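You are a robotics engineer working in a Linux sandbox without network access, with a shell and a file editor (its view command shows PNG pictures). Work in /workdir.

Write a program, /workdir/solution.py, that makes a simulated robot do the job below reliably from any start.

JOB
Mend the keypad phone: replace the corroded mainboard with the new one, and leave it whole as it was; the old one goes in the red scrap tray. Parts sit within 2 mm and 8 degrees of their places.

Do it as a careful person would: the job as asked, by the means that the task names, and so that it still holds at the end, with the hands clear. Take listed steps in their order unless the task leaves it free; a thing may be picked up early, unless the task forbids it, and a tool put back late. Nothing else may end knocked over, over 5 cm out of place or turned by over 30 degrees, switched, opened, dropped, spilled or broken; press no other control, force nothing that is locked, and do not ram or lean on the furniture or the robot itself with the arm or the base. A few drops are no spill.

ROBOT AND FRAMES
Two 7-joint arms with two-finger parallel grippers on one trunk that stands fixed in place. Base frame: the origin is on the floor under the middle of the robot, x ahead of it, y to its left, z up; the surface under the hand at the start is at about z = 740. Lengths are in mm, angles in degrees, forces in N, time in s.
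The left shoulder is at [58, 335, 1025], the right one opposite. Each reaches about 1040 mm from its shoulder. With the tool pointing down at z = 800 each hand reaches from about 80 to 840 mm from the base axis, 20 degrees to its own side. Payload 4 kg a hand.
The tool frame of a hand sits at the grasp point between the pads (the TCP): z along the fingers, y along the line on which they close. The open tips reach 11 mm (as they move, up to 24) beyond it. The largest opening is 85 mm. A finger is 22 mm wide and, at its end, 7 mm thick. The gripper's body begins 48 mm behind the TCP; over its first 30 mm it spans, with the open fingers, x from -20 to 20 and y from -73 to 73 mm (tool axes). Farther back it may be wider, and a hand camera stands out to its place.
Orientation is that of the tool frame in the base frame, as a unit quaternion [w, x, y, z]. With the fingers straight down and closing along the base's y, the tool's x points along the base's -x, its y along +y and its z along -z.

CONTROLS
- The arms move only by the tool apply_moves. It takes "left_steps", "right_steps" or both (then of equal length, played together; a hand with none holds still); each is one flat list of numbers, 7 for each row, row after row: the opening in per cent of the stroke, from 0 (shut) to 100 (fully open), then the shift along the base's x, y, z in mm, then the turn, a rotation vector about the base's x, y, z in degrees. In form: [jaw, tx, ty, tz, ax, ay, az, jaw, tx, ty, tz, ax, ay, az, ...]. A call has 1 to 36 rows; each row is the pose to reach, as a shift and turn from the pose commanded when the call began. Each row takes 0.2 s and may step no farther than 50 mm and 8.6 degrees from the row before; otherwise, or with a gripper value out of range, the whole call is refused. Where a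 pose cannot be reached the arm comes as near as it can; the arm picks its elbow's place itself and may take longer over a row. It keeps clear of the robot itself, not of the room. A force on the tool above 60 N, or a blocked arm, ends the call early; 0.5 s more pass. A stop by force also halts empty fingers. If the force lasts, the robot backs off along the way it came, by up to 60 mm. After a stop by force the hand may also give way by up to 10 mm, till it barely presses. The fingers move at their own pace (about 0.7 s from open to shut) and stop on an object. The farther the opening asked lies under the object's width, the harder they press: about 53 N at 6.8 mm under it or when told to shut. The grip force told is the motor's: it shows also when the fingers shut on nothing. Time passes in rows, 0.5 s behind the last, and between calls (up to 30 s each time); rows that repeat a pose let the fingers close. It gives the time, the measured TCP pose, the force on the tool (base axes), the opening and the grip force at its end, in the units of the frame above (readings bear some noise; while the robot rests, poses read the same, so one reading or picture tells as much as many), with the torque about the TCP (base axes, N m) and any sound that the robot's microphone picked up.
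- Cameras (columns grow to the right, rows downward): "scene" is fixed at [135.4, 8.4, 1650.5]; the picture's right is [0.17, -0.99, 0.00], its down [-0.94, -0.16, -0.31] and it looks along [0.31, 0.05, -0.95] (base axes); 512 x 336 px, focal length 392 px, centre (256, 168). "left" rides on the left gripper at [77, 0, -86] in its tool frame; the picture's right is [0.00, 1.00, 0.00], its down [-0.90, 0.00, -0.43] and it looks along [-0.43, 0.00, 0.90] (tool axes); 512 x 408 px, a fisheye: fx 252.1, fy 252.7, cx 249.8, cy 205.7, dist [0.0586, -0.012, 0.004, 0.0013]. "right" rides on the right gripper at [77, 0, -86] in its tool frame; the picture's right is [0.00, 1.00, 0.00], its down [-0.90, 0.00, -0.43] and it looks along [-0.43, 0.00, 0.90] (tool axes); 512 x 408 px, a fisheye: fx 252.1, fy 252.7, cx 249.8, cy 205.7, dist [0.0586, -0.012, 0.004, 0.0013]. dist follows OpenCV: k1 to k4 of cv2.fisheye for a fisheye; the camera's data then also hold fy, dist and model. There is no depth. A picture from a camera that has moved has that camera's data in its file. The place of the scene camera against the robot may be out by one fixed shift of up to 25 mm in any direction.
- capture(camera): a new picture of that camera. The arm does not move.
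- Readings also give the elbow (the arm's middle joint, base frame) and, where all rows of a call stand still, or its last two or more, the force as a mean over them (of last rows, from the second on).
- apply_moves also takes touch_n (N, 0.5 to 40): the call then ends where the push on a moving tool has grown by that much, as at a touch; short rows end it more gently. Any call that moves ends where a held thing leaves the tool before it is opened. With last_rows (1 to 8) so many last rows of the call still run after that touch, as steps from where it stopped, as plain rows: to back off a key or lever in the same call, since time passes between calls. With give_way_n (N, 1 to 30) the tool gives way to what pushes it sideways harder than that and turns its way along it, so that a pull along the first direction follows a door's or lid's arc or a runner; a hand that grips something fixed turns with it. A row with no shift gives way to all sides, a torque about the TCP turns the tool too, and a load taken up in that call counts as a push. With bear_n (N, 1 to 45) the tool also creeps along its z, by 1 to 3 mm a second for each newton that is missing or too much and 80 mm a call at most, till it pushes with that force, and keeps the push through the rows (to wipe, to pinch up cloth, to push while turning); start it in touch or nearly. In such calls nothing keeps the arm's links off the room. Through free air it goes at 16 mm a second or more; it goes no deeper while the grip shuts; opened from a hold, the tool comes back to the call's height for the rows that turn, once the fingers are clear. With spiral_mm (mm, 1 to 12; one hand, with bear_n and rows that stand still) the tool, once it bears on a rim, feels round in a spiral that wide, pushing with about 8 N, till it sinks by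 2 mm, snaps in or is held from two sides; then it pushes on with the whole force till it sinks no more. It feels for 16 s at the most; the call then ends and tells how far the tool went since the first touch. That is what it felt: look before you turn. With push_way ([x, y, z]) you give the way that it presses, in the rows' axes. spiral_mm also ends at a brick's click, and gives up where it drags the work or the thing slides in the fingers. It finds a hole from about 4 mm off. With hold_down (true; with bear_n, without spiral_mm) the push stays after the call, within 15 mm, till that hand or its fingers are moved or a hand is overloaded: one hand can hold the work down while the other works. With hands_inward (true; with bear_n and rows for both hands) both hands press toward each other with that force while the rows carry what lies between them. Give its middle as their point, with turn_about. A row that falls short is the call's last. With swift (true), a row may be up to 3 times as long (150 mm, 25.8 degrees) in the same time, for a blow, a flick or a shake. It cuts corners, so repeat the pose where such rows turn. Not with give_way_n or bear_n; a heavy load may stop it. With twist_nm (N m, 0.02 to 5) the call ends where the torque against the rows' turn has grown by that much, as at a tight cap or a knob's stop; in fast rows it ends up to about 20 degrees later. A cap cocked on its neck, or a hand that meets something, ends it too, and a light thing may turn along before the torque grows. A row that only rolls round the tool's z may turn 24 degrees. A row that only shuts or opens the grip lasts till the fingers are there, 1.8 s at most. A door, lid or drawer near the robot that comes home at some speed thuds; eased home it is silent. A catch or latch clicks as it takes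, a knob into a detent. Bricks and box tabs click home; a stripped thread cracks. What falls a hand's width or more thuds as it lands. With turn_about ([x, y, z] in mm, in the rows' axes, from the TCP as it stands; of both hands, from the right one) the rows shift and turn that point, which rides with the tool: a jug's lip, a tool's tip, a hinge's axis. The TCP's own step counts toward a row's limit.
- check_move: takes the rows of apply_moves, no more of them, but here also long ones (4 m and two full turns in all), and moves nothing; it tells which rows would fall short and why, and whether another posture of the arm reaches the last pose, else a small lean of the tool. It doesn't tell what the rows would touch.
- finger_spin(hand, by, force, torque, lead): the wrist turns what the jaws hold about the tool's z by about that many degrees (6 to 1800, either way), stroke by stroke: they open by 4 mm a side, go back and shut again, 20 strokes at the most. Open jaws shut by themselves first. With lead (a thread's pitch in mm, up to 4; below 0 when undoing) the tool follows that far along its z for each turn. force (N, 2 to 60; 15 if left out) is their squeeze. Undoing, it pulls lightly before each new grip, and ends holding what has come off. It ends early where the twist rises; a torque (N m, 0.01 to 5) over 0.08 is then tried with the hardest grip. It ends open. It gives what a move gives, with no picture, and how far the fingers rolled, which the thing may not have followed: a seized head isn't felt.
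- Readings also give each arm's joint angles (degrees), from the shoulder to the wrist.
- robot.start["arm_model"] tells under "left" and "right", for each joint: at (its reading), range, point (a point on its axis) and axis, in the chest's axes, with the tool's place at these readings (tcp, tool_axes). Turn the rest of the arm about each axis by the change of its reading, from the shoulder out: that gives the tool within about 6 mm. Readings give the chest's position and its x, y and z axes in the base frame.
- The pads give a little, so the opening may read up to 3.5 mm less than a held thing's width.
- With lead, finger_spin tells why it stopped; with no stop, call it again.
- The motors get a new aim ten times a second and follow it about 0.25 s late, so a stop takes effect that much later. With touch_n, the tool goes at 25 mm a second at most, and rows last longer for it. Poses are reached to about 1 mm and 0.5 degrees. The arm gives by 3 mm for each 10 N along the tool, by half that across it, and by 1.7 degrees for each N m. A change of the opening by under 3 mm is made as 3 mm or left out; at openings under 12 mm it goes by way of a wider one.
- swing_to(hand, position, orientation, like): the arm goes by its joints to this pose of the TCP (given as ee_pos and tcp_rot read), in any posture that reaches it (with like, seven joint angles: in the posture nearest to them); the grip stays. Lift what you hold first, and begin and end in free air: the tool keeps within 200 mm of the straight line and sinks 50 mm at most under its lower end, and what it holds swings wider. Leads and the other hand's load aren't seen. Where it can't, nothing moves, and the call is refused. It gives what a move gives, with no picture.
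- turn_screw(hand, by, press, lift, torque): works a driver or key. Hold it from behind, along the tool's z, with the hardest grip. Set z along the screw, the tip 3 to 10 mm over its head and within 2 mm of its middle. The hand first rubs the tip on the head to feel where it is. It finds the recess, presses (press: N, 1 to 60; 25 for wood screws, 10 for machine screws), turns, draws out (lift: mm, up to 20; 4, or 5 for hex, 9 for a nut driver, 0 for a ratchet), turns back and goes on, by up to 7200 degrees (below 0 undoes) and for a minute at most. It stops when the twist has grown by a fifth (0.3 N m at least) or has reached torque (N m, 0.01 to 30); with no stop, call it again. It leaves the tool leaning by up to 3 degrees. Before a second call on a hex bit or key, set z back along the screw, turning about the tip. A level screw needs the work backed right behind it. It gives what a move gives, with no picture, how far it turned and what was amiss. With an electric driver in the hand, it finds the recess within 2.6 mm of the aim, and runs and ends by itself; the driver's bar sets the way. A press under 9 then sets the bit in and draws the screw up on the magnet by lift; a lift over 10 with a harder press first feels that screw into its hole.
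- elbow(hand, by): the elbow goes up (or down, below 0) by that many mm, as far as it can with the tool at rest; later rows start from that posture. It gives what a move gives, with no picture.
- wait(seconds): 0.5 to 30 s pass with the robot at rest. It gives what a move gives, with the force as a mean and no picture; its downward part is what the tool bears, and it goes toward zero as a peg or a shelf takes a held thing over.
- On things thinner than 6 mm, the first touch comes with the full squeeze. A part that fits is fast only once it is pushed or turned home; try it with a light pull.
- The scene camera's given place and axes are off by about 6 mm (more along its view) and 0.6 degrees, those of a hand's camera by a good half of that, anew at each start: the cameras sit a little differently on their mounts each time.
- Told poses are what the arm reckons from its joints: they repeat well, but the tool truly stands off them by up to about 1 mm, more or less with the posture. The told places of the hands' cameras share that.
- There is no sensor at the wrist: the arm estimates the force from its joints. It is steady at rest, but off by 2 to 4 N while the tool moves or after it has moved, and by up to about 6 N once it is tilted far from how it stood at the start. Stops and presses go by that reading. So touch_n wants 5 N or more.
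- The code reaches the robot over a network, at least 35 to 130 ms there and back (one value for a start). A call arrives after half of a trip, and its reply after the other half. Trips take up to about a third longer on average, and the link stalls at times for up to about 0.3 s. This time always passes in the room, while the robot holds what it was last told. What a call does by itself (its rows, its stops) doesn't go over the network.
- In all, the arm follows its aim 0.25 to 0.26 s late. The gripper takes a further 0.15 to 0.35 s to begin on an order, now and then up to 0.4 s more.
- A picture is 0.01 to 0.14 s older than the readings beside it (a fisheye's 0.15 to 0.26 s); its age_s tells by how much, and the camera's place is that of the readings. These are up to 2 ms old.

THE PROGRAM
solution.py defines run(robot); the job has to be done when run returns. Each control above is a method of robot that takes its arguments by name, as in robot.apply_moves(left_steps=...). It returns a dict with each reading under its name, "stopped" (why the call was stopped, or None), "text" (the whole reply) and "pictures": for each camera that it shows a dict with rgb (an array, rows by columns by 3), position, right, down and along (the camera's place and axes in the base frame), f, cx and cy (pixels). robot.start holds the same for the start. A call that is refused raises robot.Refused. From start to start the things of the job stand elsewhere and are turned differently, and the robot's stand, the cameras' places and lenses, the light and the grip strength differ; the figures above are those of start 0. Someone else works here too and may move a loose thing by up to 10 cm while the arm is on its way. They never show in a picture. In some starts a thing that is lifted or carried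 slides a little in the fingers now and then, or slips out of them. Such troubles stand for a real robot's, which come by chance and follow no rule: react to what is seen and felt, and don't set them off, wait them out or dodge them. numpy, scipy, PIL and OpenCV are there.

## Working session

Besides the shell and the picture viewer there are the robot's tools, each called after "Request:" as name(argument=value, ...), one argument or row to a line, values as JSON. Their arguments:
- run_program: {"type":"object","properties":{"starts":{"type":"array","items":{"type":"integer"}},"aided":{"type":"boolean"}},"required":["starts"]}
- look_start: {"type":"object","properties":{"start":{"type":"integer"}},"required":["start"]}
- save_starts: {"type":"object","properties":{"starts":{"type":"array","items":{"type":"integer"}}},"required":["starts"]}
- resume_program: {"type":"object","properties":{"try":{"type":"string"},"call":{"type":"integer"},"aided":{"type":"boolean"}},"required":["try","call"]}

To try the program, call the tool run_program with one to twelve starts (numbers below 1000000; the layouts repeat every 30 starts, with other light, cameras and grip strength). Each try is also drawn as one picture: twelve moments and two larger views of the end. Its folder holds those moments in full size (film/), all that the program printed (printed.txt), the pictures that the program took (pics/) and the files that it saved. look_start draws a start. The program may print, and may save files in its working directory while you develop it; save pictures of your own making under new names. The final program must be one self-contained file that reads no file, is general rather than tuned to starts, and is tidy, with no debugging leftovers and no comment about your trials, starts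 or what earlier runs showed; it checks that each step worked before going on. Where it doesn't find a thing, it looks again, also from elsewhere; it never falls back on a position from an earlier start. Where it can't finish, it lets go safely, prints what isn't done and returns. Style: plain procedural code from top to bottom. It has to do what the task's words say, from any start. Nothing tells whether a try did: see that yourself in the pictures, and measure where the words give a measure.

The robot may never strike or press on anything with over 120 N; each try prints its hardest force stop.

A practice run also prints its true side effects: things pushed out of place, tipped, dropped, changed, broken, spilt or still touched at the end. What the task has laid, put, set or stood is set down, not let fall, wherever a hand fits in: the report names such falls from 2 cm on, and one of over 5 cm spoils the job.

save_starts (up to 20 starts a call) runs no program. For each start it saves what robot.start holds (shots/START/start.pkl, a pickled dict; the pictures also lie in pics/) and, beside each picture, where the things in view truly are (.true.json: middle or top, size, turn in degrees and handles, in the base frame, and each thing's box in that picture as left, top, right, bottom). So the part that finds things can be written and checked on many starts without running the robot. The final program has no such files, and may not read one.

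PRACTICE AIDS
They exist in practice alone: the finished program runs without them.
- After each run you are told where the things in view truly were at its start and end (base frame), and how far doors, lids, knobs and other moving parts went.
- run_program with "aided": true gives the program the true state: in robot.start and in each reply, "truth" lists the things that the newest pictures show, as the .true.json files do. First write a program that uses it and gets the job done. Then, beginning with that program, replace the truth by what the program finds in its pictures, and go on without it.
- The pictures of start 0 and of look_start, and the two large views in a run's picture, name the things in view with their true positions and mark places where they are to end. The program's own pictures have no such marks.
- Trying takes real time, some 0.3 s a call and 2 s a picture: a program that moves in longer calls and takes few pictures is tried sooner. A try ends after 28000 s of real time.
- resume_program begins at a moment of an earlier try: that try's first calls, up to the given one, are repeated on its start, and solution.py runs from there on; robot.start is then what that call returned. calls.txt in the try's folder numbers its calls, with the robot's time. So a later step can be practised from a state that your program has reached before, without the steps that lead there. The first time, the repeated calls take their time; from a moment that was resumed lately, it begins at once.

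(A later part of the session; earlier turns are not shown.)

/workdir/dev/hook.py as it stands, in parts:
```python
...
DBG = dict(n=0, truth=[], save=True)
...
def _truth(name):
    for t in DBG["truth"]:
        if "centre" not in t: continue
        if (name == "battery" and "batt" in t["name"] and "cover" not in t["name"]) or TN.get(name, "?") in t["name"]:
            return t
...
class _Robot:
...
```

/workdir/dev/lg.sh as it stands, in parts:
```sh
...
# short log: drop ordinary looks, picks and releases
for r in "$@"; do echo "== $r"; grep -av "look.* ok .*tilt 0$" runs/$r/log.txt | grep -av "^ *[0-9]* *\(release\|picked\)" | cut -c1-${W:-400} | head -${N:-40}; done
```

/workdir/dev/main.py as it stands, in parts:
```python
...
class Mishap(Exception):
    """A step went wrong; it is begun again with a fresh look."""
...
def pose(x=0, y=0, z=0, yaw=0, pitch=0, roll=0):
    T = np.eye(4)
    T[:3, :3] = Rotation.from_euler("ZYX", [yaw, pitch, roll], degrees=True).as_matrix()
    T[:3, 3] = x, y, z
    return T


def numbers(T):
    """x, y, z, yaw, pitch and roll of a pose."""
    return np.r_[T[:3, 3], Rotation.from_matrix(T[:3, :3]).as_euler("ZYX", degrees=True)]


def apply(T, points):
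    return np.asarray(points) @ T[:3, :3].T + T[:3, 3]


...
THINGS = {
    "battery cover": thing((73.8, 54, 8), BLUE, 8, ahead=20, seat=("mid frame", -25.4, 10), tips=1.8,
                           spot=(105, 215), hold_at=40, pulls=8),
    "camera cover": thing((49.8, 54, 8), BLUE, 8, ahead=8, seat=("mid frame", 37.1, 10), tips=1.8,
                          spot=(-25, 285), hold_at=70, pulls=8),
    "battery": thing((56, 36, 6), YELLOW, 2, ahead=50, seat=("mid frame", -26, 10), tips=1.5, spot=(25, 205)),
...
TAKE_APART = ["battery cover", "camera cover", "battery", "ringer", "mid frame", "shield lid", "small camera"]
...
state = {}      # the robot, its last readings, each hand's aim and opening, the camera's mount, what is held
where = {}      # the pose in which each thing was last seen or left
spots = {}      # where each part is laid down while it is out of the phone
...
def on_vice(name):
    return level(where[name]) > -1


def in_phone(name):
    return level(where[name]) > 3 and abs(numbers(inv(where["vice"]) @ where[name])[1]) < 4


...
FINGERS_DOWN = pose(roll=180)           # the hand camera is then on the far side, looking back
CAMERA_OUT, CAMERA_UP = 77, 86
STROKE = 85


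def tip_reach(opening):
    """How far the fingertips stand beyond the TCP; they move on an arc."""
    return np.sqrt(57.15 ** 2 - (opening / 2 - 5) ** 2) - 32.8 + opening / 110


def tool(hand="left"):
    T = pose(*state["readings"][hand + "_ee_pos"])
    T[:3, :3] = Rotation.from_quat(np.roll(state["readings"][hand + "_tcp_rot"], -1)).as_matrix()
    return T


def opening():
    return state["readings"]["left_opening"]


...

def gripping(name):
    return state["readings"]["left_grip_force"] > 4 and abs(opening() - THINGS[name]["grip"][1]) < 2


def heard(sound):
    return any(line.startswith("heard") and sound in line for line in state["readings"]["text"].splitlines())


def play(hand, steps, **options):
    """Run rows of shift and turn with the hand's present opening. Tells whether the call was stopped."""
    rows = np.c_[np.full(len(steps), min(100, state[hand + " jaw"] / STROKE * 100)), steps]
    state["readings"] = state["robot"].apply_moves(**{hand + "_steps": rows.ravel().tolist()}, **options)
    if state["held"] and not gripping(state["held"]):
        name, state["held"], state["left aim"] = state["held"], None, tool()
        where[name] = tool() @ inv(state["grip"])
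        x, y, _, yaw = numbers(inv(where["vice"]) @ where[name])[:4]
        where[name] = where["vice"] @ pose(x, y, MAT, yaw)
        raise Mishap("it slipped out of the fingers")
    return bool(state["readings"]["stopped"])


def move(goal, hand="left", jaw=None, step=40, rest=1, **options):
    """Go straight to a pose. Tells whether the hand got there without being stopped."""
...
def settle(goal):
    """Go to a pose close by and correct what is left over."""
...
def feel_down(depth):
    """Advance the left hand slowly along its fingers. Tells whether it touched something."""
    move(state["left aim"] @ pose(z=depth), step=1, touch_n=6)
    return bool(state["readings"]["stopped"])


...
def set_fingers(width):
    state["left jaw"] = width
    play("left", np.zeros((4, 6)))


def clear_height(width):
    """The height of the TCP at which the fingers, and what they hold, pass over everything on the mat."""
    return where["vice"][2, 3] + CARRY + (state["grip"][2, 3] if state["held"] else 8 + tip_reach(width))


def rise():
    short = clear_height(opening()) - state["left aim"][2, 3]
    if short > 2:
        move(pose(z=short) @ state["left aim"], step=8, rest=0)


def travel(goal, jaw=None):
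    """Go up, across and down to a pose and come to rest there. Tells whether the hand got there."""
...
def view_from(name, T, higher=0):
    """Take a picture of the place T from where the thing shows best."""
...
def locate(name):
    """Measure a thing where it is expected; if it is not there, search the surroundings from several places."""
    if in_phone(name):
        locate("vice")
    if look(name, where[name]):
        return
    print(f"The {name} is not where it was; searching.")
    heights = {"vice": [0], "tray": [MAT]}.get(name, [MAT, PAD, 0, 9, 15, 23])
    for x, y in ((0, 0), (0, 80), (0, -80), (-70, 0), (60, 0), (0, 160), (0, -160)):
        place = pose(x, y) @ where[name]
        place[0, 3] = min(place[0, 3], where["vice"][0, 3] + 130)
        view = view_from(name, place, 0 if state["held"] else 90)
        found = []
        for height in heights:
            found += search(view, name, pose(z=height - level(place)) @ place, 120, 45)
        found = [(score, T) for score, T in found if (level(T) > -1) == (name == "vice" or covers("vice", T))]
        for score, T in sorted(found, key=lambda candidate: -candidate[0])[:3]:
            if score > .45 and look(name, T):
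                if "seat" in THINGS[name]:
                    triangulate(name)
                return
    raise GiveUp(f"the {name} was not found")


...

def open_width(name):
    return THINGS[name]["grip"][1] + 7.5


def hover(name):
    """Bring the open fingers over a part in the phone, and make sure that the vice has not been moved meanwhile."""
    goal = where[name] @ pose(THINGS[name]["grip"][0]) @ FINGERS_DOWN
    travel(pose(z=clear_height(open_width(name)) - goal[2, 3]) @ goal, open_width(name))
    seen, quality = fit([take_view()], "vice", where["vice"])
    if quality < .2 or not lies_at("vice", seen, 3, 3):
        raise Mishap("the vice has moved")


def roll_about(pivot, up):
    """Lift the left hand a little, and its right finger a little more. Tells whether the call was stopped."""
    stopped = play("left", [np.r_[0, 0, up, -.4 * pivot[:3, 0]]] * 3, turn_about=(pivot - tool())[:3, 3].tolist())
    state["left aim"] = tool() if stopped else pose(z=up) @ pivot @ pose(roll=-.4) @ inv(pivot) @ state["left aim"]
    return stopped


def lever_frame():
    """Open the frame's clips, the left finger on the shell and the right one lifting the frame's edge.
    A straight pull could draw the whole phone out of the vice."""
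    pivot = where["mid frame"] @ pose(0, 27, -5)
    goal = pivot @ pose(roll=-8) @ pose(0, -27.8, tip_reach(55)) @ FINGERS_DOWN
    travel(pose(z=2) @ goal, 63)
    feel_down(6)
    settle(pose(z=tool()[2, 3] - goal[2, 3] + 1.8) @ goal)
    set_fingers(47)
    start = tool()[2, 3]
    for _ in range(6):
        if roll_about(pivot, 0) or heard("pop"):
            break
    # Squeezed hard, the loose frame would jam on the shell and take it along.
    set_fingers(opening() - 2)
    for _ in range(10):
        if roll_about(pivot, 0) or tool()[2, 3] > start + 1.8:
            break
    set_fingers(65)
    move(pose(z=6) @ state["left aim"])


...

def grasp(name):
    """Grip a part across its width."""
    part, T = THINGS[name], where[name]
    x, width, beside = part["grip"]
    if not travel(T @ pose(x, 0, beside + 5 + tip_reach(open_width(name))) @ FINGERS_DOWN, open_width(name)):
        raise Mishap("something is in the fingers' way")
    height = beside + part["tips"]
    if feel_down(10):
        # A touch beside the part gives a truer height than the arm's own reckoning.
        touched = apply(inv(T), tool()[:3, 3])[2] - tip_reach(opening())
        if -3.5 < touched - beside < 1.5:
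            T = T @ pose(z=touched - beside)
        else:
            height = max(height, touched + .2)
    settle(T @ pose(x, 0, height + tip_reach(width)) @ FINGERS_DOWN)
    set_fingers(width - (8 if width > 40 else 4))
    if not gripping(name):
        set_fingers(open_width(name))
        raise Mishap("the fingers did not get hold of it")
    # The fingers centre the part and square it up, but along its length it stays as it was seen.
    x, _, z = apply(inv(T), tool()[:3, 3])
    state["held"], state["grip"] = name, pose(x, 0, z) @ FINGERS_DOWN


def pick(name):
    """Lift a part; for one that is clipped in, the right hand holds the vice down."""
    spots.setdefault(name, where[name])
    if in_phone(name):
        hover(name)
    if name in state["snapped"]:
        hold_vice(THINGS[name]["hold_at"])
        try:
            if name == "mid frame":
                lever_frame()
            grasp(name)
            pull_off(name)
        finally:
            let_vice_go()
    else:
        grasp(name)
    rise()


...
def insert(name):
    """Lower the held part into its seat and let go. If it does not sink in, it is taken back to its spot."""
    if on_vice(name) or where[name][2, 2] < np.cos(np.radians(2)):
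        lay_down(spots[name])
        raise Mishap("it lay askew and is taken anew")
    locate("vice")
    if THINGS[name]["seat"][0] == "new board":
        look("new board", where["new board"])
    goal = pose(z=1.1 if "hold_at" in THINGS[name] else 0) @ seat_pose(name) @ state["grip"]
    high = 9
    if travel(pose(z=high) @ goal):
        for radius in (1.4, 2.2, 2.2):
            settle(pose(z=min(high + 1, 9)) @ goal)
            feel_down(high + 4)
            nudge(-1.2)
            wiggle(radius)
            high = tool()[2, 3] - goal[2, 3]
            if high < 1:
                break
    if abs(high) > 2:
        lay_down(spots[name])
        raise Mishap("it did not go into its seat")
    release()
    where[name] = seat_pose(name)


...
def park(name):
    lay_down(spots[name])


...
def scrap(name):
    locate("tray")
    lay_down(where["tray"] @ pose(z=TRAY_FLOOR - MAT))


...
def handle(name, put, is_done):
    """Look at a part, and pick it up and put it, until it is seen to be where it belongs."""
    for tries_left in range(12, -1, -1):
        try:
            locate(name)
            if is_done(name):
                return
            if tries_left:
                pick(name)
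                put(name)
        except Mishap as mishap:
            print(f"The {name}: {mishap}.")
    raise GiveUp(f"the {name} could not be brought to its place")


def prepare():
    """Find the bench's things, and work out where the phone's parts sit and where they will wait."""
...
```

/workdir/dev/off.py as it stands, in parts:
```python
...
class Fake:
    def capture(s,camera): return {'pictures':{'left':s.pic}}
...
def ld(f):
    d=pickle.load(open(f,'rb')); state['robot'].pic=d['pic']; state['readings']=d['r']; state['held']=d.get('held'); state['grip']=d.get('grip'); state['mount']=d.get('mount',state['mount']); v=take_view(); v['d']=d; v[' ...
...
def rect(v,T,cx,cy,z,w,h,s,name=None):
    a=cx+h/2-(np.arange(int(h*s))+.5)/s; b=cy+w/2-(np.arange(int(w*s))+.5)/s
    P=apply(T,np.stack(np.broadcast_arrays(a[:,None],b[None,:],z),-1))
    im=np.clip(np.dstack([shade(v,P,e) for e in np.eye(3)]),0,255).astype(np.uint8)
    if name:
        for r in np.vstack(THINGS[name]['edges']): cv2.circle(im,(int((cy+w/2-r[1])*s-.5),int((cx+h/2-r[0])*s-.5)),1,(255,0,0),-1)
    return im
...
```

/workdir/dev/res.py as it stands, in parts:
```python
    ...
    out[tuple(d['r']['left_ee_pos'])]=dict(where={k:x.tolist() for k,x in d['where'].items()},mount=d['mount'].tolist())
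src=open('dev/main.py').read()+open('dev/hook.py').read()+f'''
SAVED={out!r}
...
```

```bash
cd /workdir; f=$(ls runs/039_start8/pics/*left.png | tail -1); python -c "
import cv2,sys
a=cv2.imread('$f'); cv2.imwrite('/tmp/r.png',cv2.resize(a,None,fx=1.5,fy=1.5,interpolation=cv2.INTER_CUBIC))"
```

```text
(no output)
```

View /tmp/r.png

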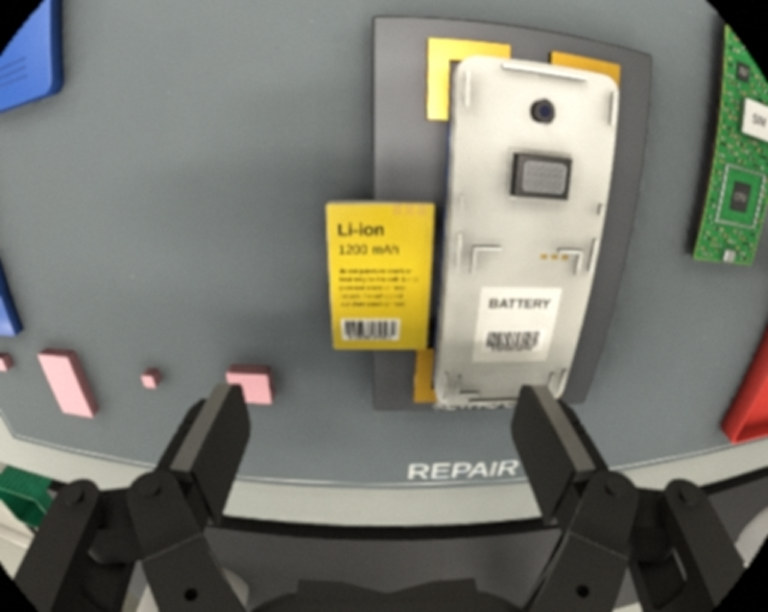

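```bash
cd /workdir; python - <<'E'
s=open('dev/main.py').read()
def rep(a,b):
    global s
    assert s.count(a)==1,(s.count(a),a)
    s=s.replace(a,b)
rep('''    start = tool()[2, 3]
    for _ in range(6):
        if roll_about(pivot, 0) or heard("pop"):
            break
    # Squeezed hard, the loose frame would jam on the shell and take it along.
    set_fingers(opening() - 2)
    for _ in range(10):
        if roll_about(pivot, 0) or tool()[2, 3] > start + 1.8:
            break
''','''    start = tool()[2, 3]
    for _ in range(14):
        if heard("pop"):
            # Squeezed hard, the loose frame would jam on the shell and take it along.
            state["left jaw"] = 50.4
        if roll_about(pivot, 0) or tool()[2, 3] > start + 1.8:
            break
''')
rep('''def gripping(name):
    return state["readings"]["left_grip_force"] > 4 and abs(opening() - THINGS[name]["grip"][1]) < 2
''','''def gripping():
    return state["readings"]["left_grip_force"] > 4 and abs(opening() - state["width"]) < 2
''')
rep('''not gripping(state["held"]):''','''not gripping():''')
rep('''def open_width(name):
    return THINGS[name]["grip"][1] + 7.5


def hover(name):
    """Bring the open fingers over a part in the phone, and make sure that the vice has not been moved meanwhile."""
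    goal = where[name] @ pose(THINGS[name]["grip"][0]) @ FINGERS_DOWN
    travel(pose(z=clear_height(open_width(name)) - goal[2, 3]) @ goal, open_width(name))
''','''def hover(name):
    """Bring the open fingers over a part in the phone, and make sure that the vice has not been moved meanwhile."""
    x, width, _ = THINGS[name]["grip"]
    goal = where[name] @ pose(x) @ FINGERS_DOWN
    travel(pose(z=clear_height(width + PLAY) - goal[2, 3]) @ goal, width + PLAY)
''')
rep('''STROKE = 85
''','''STROKE = 85
PLAY = 7.5                              # how much wider than a part the fingers open
''')
a=s.index('def grasp(name)'); b=s.index('def pick(name)')
s=s[:a]+'''def grips(name):
    """The ways to take a part, as (turn, shift, width). The first is the one from which it can be fitted;
    the others serve when it has strayed to where something is in a finger's way."""
    x, width, _ = THINGS[name]["grip"]
    length = THINGS[name]["size"][0]
    ways = [(0, x, width)]
    if length + PLAY < STROKE:
        ways += [(-90 if numbers(where[name])[3] > 0 else 90, 0, length)]
    if "board" not in name:
        ways += [(turn, side * (length + width - span) * .37, span) for turn, _, span in ways for side in (1, -1)]
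    return ways


def grasp(name):
    """Grip a part; each failure to do so outside the phone brings on the next way of taking it."""
    part, beside = THINGS[name], THINGS[name]["grip"][2]
    ways = grips(name)
    turn, x, width = ways[0 if in_phone(name) else state["misses"] % len(ways)]
    T = where[name] @ pose(yaw=turn)
    state["misses"] += 1
    if not travel(T @ pose(x, 0, beside + 5 + tip_reach(width + PLAY)) @ FINGERS_DOWN, width + PLAY):
        raise Mishap("something is in the fingers' way")
    height = beside + part["tips"]
    if feel_down(10):
        # A touch beside the part gives a truer height than the arm's own reckoning.
        touched = apply(inv(T), tool()[:3, 3])[2] - tip_reach(opening())
        if -3.5 < touched - beside < 1.5:
            T = T @ pose(z=touched - beside)
        else:
            height = max(height, touched + .2)
    settle(T @ pose(x, 0, height + tip_reach(width)) @ FINGERS_DOWN)
    set_fingers(width - (8 if width > 40 else 4))
    state["width"] = width
    if not gripping():
        set_fingers(width + PLAY)
        raise Mishap("the fingers did not get hold of it")
    state["misses"], state["askew"] = 0, (turn, x, width) != ways[0] or T[2, 2] < np.cos(np.radians(2))
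    # The fingers centre the part and square it up, but along its length it stays as it was seen.
    x, _, z = apply(inv(T), tool()[:3, 3])
    state["held"], state["grip"] = name, pose(yaw=turn) @ pose(x, 0, z) @ FINGERS_DOWN


'''+s[b:]
rep('''    set_fingers(open_width(name))
    rise()''','''    set_fingers(state["width"] + PLAY)
    rise()''')
rep('''    if on_vice(name) or where[name][2, 2] < np.cos(np.radians(2)):''','''    if on_vice(name) or state["askew"]:''')
rep('''    for tries_left in range(12, -1, -1):''','''    state["misses"] = 0
    for tries_left in range(14, -1, -1):''')
rep('''place, 120, 45)''','''place, 120, 45 if name == "small camera" else 70)''')
open('dev/main.py','w').write(s)
E
grep -n "open_width" dev/main.py dev/hook.py
cat > dev/x7.py <<'E'
def run(robot):
    DBG["save"]=True
    robot=_Robot(robot)
    state.update(robot=robot, readings=robot.start, held=None, station=None, mount=np.eye(4))
    for hand in ("left", "right"):
        state[hand + " aim"], state[hand + " jaw"] = tool(hand), robot.start[hand + "_opening"]
    rng=np.random.default_rng(int(robot.start["left_ee_pos"][0]*10))
    prepare()
    f=open('drop.txt','w')
    for name in TAKE_APART+['old board']:
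        done=[]
        goal=spots[name] if name!='old board' else where['tray']
        def put(name):
            if done: return park(name) if name!='old board' else scrap(name)
            done.append(1)
            a=tool(); b=goal@state['grip']; way=(b-a)[:3,3]*[1,1,0]
            y=min(rng.uniform(8,62+THINGS[name]['size'][1]/2),abs(way[1]))
            move(pose(*way*y/abs(way[1]))@a,step=25)
            state['left jaw']=state['width']+5
            try: play('left',np.zeros((4,6)))
            finally:
                state['readings']=robot.wait(seconds=1)
                v=view_from(name,where[name],90); t=_truth(name); done.append(state['readings']['time_s'])
                o=(np.array(t['centre'][:2])-where['vice'][:2,3],t['foot_top_z'][0]-758,t['yaw']+90,t['tilt']) if t else 'unseen'
                _print('%-13s y %2.0f v%03d'%(name,y,DBG['n']),o,end=' ',file=f,flush=True)
        try:
            handle(name,put,is_parked if name!='old board' else is_scrapped)
            DBG['truth']=robot.capture(camera='left')['truth']; t=_truth(name)
            _print('OK %.0fs'%(state['readings']['time_s']-done[1]),(t['yaw']+90,t['tilt']) if t else '',file=f,flush=True)
        except GiveUp as e:
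            _print('FAIL',str(e)[-14:],file=f,flush=True); rise()
E
cat dev/main.py dev/hook.py dev/x7.py > solution.py; python -c "import solution"; rm -f log.txt
```

```text
(no output)
```

Request:
run_program(
  starts=[14,17,18,19,20],
  aided=true,
)

```text
start 14: the program ran to its end; ended at 1172 s after 803 calls; force stops 0; side effects: none; picture: runs/040_start14/film.png
truly, at the start (base frame, mm): new mainboard middle [435.0, 0.0, 756.0], turned -90.0 degrees; front shell middle [380.0, 115.0, 763.0], turned -90.0 degrees; mid frame middle [380.0, 115.0, 769.0], turned -90.0 degrees; battery cover middle [355.0, 115.0, 777.0], turned -90.0 degrees; camera cover middle [417.0, 115.0, 777.0], turned -90.0 degrees; red scrap tray top [335.0, -120.0, 750.0], turned -90.0 degrees; scrap tray middle [335.0, -120.0, 755.0], turned -90.0 degrees; keypad phone leaflet middle [686.0, 55.0, 873.0], turned -97.0 degrees; phone vice middle [380.0, 115.0, 754.0], turned -90.0 degrees; grey work board middle [380.0, 115.0, 747.0], turned -90.0 degrees
truly, at the end (base frame, mm): new mainboard middle [437.0, 3.0, 756.0], turned -90.0 degrees; slim battery middle [403.0, 319.0, 749.0], turned -90.0 degrees; front shell middle [385.0, 126.0, 763.0], turned -86.0 degrees; mid frame middle [442.0, 239.0, 758.0], turned -91.0 degrees; corroded mainboard middle [336.0, -117.0, 752.0], turned -90.0 degrees; red scrap tray top [337.0, -116.0, 750.0], turned -90.0 degrees; scrap tray middle [337.0, -116.0, 755.0], turned -90.0 degrees; grey work board middle [382.0, 119.0, 747.0], turned -90.0 degrees; phone vice middle [385.0, 126.0, 754.0], turned -86.0 degrees; keypad phone leaflet middle [686.0, 55.0, 873.0], turned -97.0 degrees

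start 17: the program ran to its end; ended at 1395 s after 1122 calls; force stops 0; side effects: none; picture: runs/040_start17/film.png
truly, at the start (base frame, mm): new mainboard middle [435.0, 0.0, 756.0], turned -90.0 degrees; front shell middle [380.0, 115.0, 763.0], turned -90.0 degrees; mid frame middle [380.0, 115.0, 769.0], turned -90.0 degrees; battery cover middle [355.0, 115.0, 777.0], turned -90.0 degrees; camera cover middle [417.0, 115.0, 777.0], turned -90.0 degrees; red scrap tray top [335.0, -120.0, 750.0], turned -90.0 degrees; keypad phone leaflet middle [673.0, 84.0, 873.0], turned -86.0 degrees; phone vice middle [380.0, 115.0, 754.0], turned -90.0 degrees; grey work board middle [380.0, 115.0, 747.0], turned -90.0 degrees; scrap tray middle [335.0, -120.0, 755.0], turned -90.0 degrees
truly, at the end (base frame, mm): new mainboard middle [438.0, 3.0, 756.0], turned -90.0 degrees; small camera middle [436.0, 131.0, 771.0], turned -83.0 degrees; slim battery middle [368.0, 156.0, 771.0], turned -83.0 degrees; ringer middle [410.0, 146.0, 782.0], turned 126.0 degrees; front shell middle [389.0, 125.0, 763.0], turned -83.0 degrees; mid frame middle [389.0, 125.0, 769.0], turned -83.0 degrees; battery cover middle [485.0, 332.0, 750.0], turned -91.0 degrees; camera cover middle [356.0, 401.0, 750.0], turned -90.0 degrees; red scrap tray top [339.0, -116.0, 750.0], turned -90.0 degrees; phone vice middle [389.0, 125.0, 754.0], turned -83.0 degrees; grey work board middle [383.0, 119.0, 747.0], turned -90.0 degrees; scrap tray middle [339.0, -116.0, 755.0], turned -90.0 degrees; keypad phone leaflet middle [673.0, 84.0, 873.0], turned -86.0 degrees

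start 18: the program ran to its end; ended at 971 s after 653 calls; force stops 0; side effects: none; picture: runs/040_start18/film.png
truly, at the start (base frame, mm): new mainboard middle [435.0, 0.0, 756.0], turned -90.0 degrees; front shell middle [380.0, 115.0, 763.0], turned -90.0 degrees; mid frame middle [380.0, 115.0, 769.0], turned -90.0 degrees; battery cover middle [355.0, 115.0, 777.0], turned -90.0 degrees; camera cover middle [417.0, 115.0, 777.0], turned -90.0 degrees; red scrap tray top [335.0, -120.0, 750.0], turned -90.0 degrees; scrap tray middle [335.0, -120.0, 755.0], turned -90.0 degrees; keypad phone leaflet middle [656.0, 127.0, 873.0], turned -92.0 degrees; phone vice middle [380.0, 115.0, 754.0], turned -90.0 degrees; grey work board middle [380.0, 115.0, 747.0], turned -90.0 degrees
truly, at the end (base frame, mm): new mainboard middle [436.0, 1.0, 756.0], turned -90.0 degrees; shield lid middle [349.0, 186.0, 748.0], turned -87.0 degrees; front shell middle [381.0, 119.0, 763.0], turned -89.0 degrees; mid frame middle [442.0, 240.0, 752.0], turned -90.0 degrees; battery cover middle [485.0, 329.0, 750.0], turned -90.0 degrees; corroded mainboard middle [336.0, -119.0, 752.0], turned -90.0 degrees; red scrap tray top [336.0, -119.0, 750.0], turned -90.0 degrees; scrap tray middle [336.0, -119.0, 755.0], turned -90.0 degrees; phone vice middle [381.0, 119.0, 754.0], turned -89.0 degrees; grey work board middle [381.0, 116.0, 747.0], turned -90.0 degrees; keypad phone leaflet middle [656.0, 127.0, 873.0], turned -92.0 degrees

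start 19: the program ran to its end; ended at 1187 s after 870 calls; force stops 1, the hardest at 60 N; side effects: none; picture: runs/040_start19/film.png
truly, at the start (base frame, mm): new mainboard middle [485.0, 50.0, 756.0], turned -90.0 degrees; front shell middle [430.0, 165.0, 763.0], turned -90.0 degrees; mid frame middle [430.0, 165.0, 769.0], turned -90.0 degrees; battery cover middle [405.0, 165.0, 777.0], turned -90.0 degrees; camera cover middle [467.0, 165.0, 777.0], turned -90.0 degrees; red scrap tray top [385.0, -70.0, 750.0], turned -90.0 degrees; scrap tray middle [385.0, -70.0, 755.0], turned -90.0 degrees; phone vice middle [430.0, 165.0, 754.0], turned -90.0 degrees; grey work board middle [430.0, 165.0, 747.0], turned -90.0 degrees; keypad phone leaflet middle [723.0, 198.0, 873.0], turned -97.0 degrees
truly, at the end (base frame, mm): new mainboard middle [491.0, 59.0, 756.0], turned -90.0 degrees; slim battery middle [457.0, 371.0, 749.0], turned -90.0 degrees; front shell middle [446.0, 192.0, 763.0], turned -79.0 degrees; mid frame middle [446.0, 192.0, 769.0], turned -79.0 degrees; battery cover middle [442.0, 261.0, 756.0], turned -94.0 degrees; camera cover middle [487.0, 209.0, 775.0], turned -96.0 degrees; red scrap tray top [392.0, -61.0, 750.0], turned -90.0 degrees; scrap tray middle [392.0, -61.0, 755.0], turned -90.0 degrees; grey work board middle [436.0, 175.0, 747.0], turned -90.0 degrees; phone vice middle [446.0, 192.0, 754.0], turned -79.0 degrees; keypad phone leaflet middle [723.0, 198.0, 873.0], turned -97.0 degrees

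start 20: the program ran to its end; ended at 1882 s after 1507 calls; force stops 0; side effects: none; picture: runs/040_start20/film.png
truly, at the start (base frame, mm): new mainboard middle [485.0, -50.0, 756.0], turned -90.0 degrees; front shell middle [430.0, 65.0, 763.0], turned -90.0 degrees; mid frame middle [430.0, 65.0, 769.0], turned -90.0 degrees; battery cover middle [405.0, 65.0, 777.0], turned -90.0 degrees; camera cover middle [467.0, 65.0, 777.0], turned -90.0 degrees; red scrap tray top [385.0, -170.0, 750.0], turned -90.0 degrees; scrap tray middle [385.0, -170.0, 755.0], turned -90.0 degrees; phone vice middle [430.0, 65.0, 754.0], turned -90.0 degrees; grey work board middle [430.0, 65.0, 747.0], turned -90.0 degrees; keypad phone leaflet middle [747.0, 13.0, 873.0], turned -97.0 degrees
truly, at the end (base frame, mm): new mainboard middle [491.0, -41.0, 756.0], turned -90.0 degrees; slim battery middle [420.0, 84.0, 776.0], turned -81.0 degrees; front shell middle [446.0, 89.0, 763.0], turned -81.0 degrees; mid frame middle [446.0, 89.0, 769.0], turned -81.0 degrees; battery cover middle [464.0, 182.0, 750.0], turned 99.0 degrees; camera cover middle [482.0, 94.0, 777.0], turned -81.0 degrees; red scrap tray top [393.0, -160.0, 750.0], turned -90.0 degrees; grey work board middle [437.0, 75.0, 747.0], turned -90.0 degrees; phone vice middle [446.0, 89.0, 754.0], turned -81.0 degrees; scrap tray middle [393.0, -160.0, 755.0], turned -90.0 degrees; keypad phone leaflet middle [747.0, 13.0, 873.0], turned -97.0 degrees
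```

```bash
cd /workdir; for d in runs/040_*; do echo == $d; sed 's/array//' $d/drop.txt; done
```

```text
== runs/040_start14
battery cover y 28 v009 (([-3.9, 40.8]), -12.0, 12.0, 43) FAIL  was not found
FAIL  was not found
battery       y 56 v091 (([-13.8,  56.5]), -12.0, 6.0, 32) OK 56s (0.0, 0)
FAIL  was not found
mid frame     y 59 v126 (([29.1, 64.6]), -11.0, 1.0, 16) OK 68s (-1.0, 9)
shield lid    y 27 v138 (([-26. ,  25.6]), 0.0, 4.0, 31) OK 162s (0.0, 0)
small camera  y 31 v189 (([12.4, 35.1]), 0.0, 3.0, 0) FAIL t to its place
old board     y 17 v207 (([ -2.9, -15.9]), 8.0, 5.0, 4) OK 45s (0.0, 0)
== runs/040_start17
battery cover y 32 v009 (([-2.8, 45.7]), -12.0, -6.0, 42) OK 174s (-1.0, 0)
camera cover  y 70 v045 (([21.4, 71.9]), -12.0, -1.0, 13) OK 27s (0.0, 0)
battery       y 23 v051 (([-19.5,  22.4]), 17.0, 1.0, 0) FAIL t to its place
ringer        y 11 v069 (([24.3, 19.2]), 15.0, 219.0, 90) FAIL  was not found
FAIL t to its place
FAIL  was not found
FAIL  was not found
FAIL  was not found
== runs/040_start18
battery cover y  9 v009 (([-21.5,  12.4]), 15.0, 1.0, 9) OK 42s (0.0, 0)
camera cover  y 59 v019 (([21.4, 61.2]), -12.0, 0.0, 14) OK 40s (0.0, 0)
battery       y 44 v026 (([-14.2,  56.3]), -12.0, 2.0, 34) OK 55s (0.0, 0)
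ringer        y 27 v038 (([13. , 49.2]), 0.0, 188.0, 180) OK 52s (181.0, 180)
mid frame     y 71 v049 (([34.9, 75.5]), -12.0, 0.0, 13) OK 27s (0.0, 0)
shield lid    y 57 v055 (([-31.8,  59.8]), -12.0, 9.0, 31) FAIL t to its place
small camera  y 59 v104 (([-9.6, 60.6]), -12.0, 3.0, 0) FAIL t to its place
old board     y 24 v122 (([ -5.6, -30.3]), 0.0, 1.0, 20) OK 54s (0.0, 0)
== runs/040_start19
battery cover y 48 v009 (([ 3.6, 50. ]), -12.0, -8.0, 42) FAIL  was not found
FAIL t to its place
battery       y 43 v074 (([-14. , 114.2]), -12.0, 1.0, 0) OK 54s (0.0, 0)
FAIL  was not found
FAIL  was not found
FAIL  was not found
FAIL  was not found
FAIL  was not found
== runs/040_start20
battery cover y 23 v009 (([-5.9, 40.5]), -12.0, 11.0, 43) FAIL  was not found
FAIL t to its place
FAIL t to its place
FAIL  was not found
FAIL  was not found
FAIL  was not found
FAIL t to its place
FAIL  was not found
```

```bash
cd /workdir; grep -a -A4 "left the tool" runs/03[0-9]*/log.txt | grep -a "look\|slipped" | sed 's/runs.//; s/log.txt//; s/  */ /g' | cut -c1-120 | head -20; for r in 14 17 18 19 20; do echo "== $r"; grep -a "The .*: \|triang" runs/040_start$r/log.txt | sed 's/.*[]}>]The /The /; s/^ *[0-9]* *//; s/the fingers did not get hold of it/nohold/; s/something is in the fingers. way/blocked/' | cut -c1-100 | uniq -c | sed 's/  */ /g' | head -${N:-22} | tr '\n' ';'; echo; done
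```

```text
030_start0/-<-2N 0.32Nm r-6.1 z34.6>The mid frame: it slipped out of the fingers.
030_start0/- 209 v025 look mid frame NO s 0.58 q 0.13 d [ 2.2 1.3 -3.5] lvl -12.0 err 3.6 5.2 z -16.6 yaw -3.7 tilt 0
030_start0/- 214 v027 look mid frame NO s 0.99 q 0.33 d [-0.1 1.2 0. ] lvl 9.6 err -0.2 -1.2 z 5.0 yaw -0.1 tilt 0
030_start0/-<1N 0.36Nm r-9.2 z33.1>The mid frame: it slipped out of the fingers.
030_start0/- 283 v042 look mid frame NO s 0.62 q 0.11 d [ 3.4 -0.4 -3.9] lvl -12.0 err 3.9 4.6 z -16.4 yaw -3.6 tilt 0
030_start0/- 289 v044 look mid frame ok s 0.99 q 0.75 d [ 0.7 0.2 -0.4] lvl 10.0 err -0.3 -1.0 z 5.5 yaw -0.1 tilt 0
030_start0/- 330 v052 look vice ok s 0.62 q 1.00 d [ 0.3 -0.3 0.1] lvl 0.0 err 1.1 -1.0 z 0.5 yaw 0.2 tilt 0
030_start0/- 331 v053 look mid frame ok s 0.98 q 0.86 d [-0.4 -0.3 -0.2] lvl 10.0 err 0.1 -1.8 z 5.6 yaw -0.0 tilt 0
030_start1/-The camera cover: it slipped out of the fingers.
030_start1/- 106 v013 look camera cover ok s 0.98 q 1.00 d [-0.6 -0.9 0.3] lvl -12.0 err -0.9 0.1 z 0.7 yaw 0.1 tilt 0
030_start1/- 108 v014 look vice ok s 0.66 q 1.00 d [-0.2 0.3 0.3] lvl 0.0 err -0.1 -0.4 z 0.7 yaw -0.5 tilt 0
030_start1/- 109 v015 look battery ok s 0.99 q 1.00 d [ 0.4 -0.1 -0. ] lvl 15.0 err 0.3 -0.7 z 0.7 yaw -0.5 tilt 0
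030_start1/-The battery: it slipped out of the fingers.
030_start1/- 124 v017 look battery NO s 0.20 q 0.06 d [-11.4 -10.3 -2.7] lvl -12.0 err -0.1 13.3 z 0.7 yaw -0.4 tilt 0
030_start1/- 130 v019 look battery ok s 0.98 q 1.00 d [ 0. -0.4 1.5] lvl -12.0 err -0.7 -0.9 z 0.7 yaw 0.2 tilt 0
030_start15/-The mid frame: it slipped out of the fingers.
030_start15/- 202 v025 look mid frame NO s 0.33 q 0.25 d [ -2.6 -13.5 -12.5] lvl -12.0 err 3.0 22.7 z -0.2 yaw -8.2 tilt
030_start15/- 207 v027 look mid frame NO s 0.98 q 0.24 d [ 0.1 -1.9 1.5] lvl -3.6 err -0.6 -1.3 z 8.0 yaw 0.9 tilt 4
034_start2/- 62 v009 look vice ok s 0.66 q 1.00 d [0.2 0.5 0.2] lvl 0.0 err 0.6 -0.1 z -0.1 yaw 0.5 tilt 0
034_start2/- 63 v010 look battery cover ok s 0.97 q 1.00 d [ 0.2 -0.1 0.1] lvl 15.0 err 0.2 -0.1 z -0.1 yaw 0.6 tilt 0
== 14
 1 The battery cover: it slipped out of the fingers.; 1 The camera cover: blocked.; 6 The camera cover: nohold.; 1 triangulated lvl 14.3 [ 3.5 -1.5 1. ] err 0.4 0.2 z -0.8 yaw 0.5 tilt 0; 2 The camera cover: nohold.; 2 The battery: blocked.; 1 The battery: it slipped out of the fingers.; 1 triangulated lvl -3.6 [ 5.6 1.8 -31.1] err 0.7 -1.2 z 8.2 yaw -0.4 tilt 32; 1 The battery: blocked.; 1 The mid frame: it slipped out of the fingers.; 1 The mid frame: blocked.; 1 triangulated lvl -2.7 [ 0.5 2.3 -14.4] err -0.1 -1.4 z 8.1 yaw -0.5 tilt 16; 1 The shield lid: it slipped out of the fingers.; 1 triangulated lvl -4.3 [3.7 0. 0. ] err -1.2 -0.5 z -4.5 yaw -0.3 tilt 31; 1 The shield lid: blocked.; 1 triangulated lvl -4.3 [5.2 0. 0. ] err 0.0 -1.0 z -4.5 yaw 0.2 tilt 29; 1 The shield lid: blocked.; 1 triangulated lvl -4.3 [4.8 0. 0. ] err 0.3 -0.8 z -4.5 yaw -0.2 tilt 29; 1 The shield lid: blocked.; 1 triangulated lvl 5.9 [ 4.5 -0.1 -27.3] err 0.8 -0.8 z 5.8 yaw 0.5 tilt 28;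 1 The shield lid: blocked.; 1 The small camera: it slipped out of the fingers.;
== 17
 1 The battery cover: it slipped out of the fingers.; 1 triangulated lvl 18.5 [ 0.6 -0.3 12.7] err 27.3 -44.5 z 29.8 yaw 6.6 tilt 42; 1 The battery cover: nohold.; 1 triangulated lvl 18.8 [ 0.6 0.8 13.5] err 27.9 -44.4 z 30.0 yaw 6.6 tilt 42; 1 The battery cover: blocked.; 1 triangulated lvl 4.7 [ -6. 0.4 -36.9] err -1.2 -4.5 z 15.9 yaw -0.0 tilt 42; 2 The battery cover: nohold.; 1 The battery cover: it slipped out of the fingers.; 1 The camera cover: it slipped out of the fingers.; 1 The battery: it slipped out of the fingers.; 13 The battery: blocked.; 1 The ringer: it slipped out of the fingers.; 1 triangulated lvl -7.1 [-0.1 0. 0. ] err 6.1 -132.6 z -22.9 yaw 140.9 tilt 90; 1 The ringer: blocked.; 1 triangulated lvl -7.4 [-1. 0. 0.] err 5.2 -132.5 z -23.2 yaw 140.0 tilt 90; 2 The ringer: blocked.; 1 triangulated lvl 18.5 [-0.7 0. 0. ] err 19.5 -127.6 z 2.8 yaw 140.3 tilt 90; 1 The ringer: blocked.; 1 triangulated lvl -4.7 [2. 0. 0.] no truth; 1 The ringer: blocked.; 1 triangulated lvl 0.3 [-0.3 0. 0. ] err 12.7 -129.9 z -15.4 yaw 140.7 tilt 90; 1 The ringer: blocked.;
== 18
 1 The battery cover: it slipped out of the fingers.; 1 triangulated lvl 19.7 [ 1.3 0.5 -9.2] err 1.7 -1.4 z 4.6 yaw 0.3 tilt 9; 1 The camera cover: it slipped out of the fingers.; 1 The camera cover: blocked.; 1 The battery: it slipped out of the fingers.; 1 triangulated lvl -2.7 [ 1.7 0.9 -34.3] err 1.4 -1.9 z 9.2 yaw -0.3 tilt 34; 1 The battery: blocked.; 1 The ringer: it slipped out of the fingers.; 1 triangulated lvl -0.6 [8.3 0. 0. ] err 1.0 -0.7 z -0.7 yaw -179.7 tilt 180; 1 The ringer: blocked.; 1 The mid frame: it slipped out of the fingers.; 1 The shield lid: it slipped out of the fingers.; 1 triangulated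 lvl 23.1 [0.6 0. 0. ] err 10.2 -60.1 z 35.0 yaw -8.4 tilt 31; 13 The shield lid: nohold.; 1 The small camera: it slipped out of the fingers.; 5 The small camera: blocked.; 1 The small camera: nohold.; 5 The small camera: blocked.; 1 The small camera: nohold.; 1 The small camera: blocked.; 1 The old board: it slipped out of the fingers.; 1 triangulated lvl 7.8 [ 1.6 -0.1 20.4] err 1.1 0.8 z 7.7 yaw 0.6 tilt 20;
== 19
 1 The battery cover: it slipped out of the fingers.; 1 The camera cover: blocked.; 13 The camera cover: nohold.; 1 The battery: it slipped out of the fingers.; 1 triangulated lvl -12.3 [1. 0. 0.] err 0.2 -0.7 z -0.4 yaw 0.0 tilt 0; 1 The battery: blocked.; 8 The mid frame: its clips did not open.;
== 20
 1 The battery cover: it slipped out of the fingers.; 6 The camera cover: nohold.; 4 The camera cover: blocked.; 1 The camera cover: nohold.; 3 The camera cover: blocked.; 14 The battery: blocked.; 1 triangulated lvl 23.0 [4. 0. 0.] err 11.5 -17.0 z 18.0 yaw 0.0 tilt 0; 1 The mid frame: nohold.; 1 The mid frame: blocked.; 1 triangulated lvl -15.3 [ 4.4 -6.6 -6.6] err 16.5 -4.5 z -20.3 yaw -0.6 tilt 0; 1 The mid frame: blocked.; 1 triangulated lvl -6.6 [ 1.1 15.8 -10.5] err 17.3 -2.9 z -11.6 yaw -4.9 tilt 0; 1 The mid frame: blocked.; 1 triangulated lvl 0.3 [ 2.5 13.4 -19.8] err 5.4 -4.1 z -4.7 yaw -3.5 tilt 0; 1 The mid frame: blocked.; 1 triangulated lvl 26.7 [ 6.9 -9.1 -25.4] err 11.0 -1.9 z 21.7 yaw -0.1 tilt 0; 2 The mid frame: blocked.; 1 triangulated lvl 8.4 [ 7.4 -6.1 -29.6] err 13.4 -5.5 z 3.4 yaw -0.6 tilt 0; 1 The mid frame: blocked.; 1 triangulated lvl -0.4 [-11.9 -12.5 -32.8] err -7.2 46.6 z -5.4 yaw -20.9 tilt 0; 3 The mid frame: blocked.; 1 The small camera: blocked.;
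```

```bash
cd /workdir; cat > /tmp/a.py <<'E'
import sys; sys.path.insert(0,'dev')
from off import *
ims=[]
for f in ['14/v009','14/v091','14/v138','14/v189','17/v051','17/v069','18/v038','18/v055','18/v104','18/v122','19/v009','20/v009']:
    v=ld('runs/040_start'+f+'.pkl'); V=v['d']['where']['vice']
    im=rect(v,V,0,40 if '122' not in f else -20,5,130,130,2)
    cv2.putText(im,f,(3,14),0,.5,(255,0,0),1); ims.append(im)
im=np.vstack([np.hstack(ims[i:i+4]) for i in (0,4,8)])
cv2.imwrite('/tmp/r.png',im[...,::-1])
E
python /tmp/a.py
```

```text
(no output)
```

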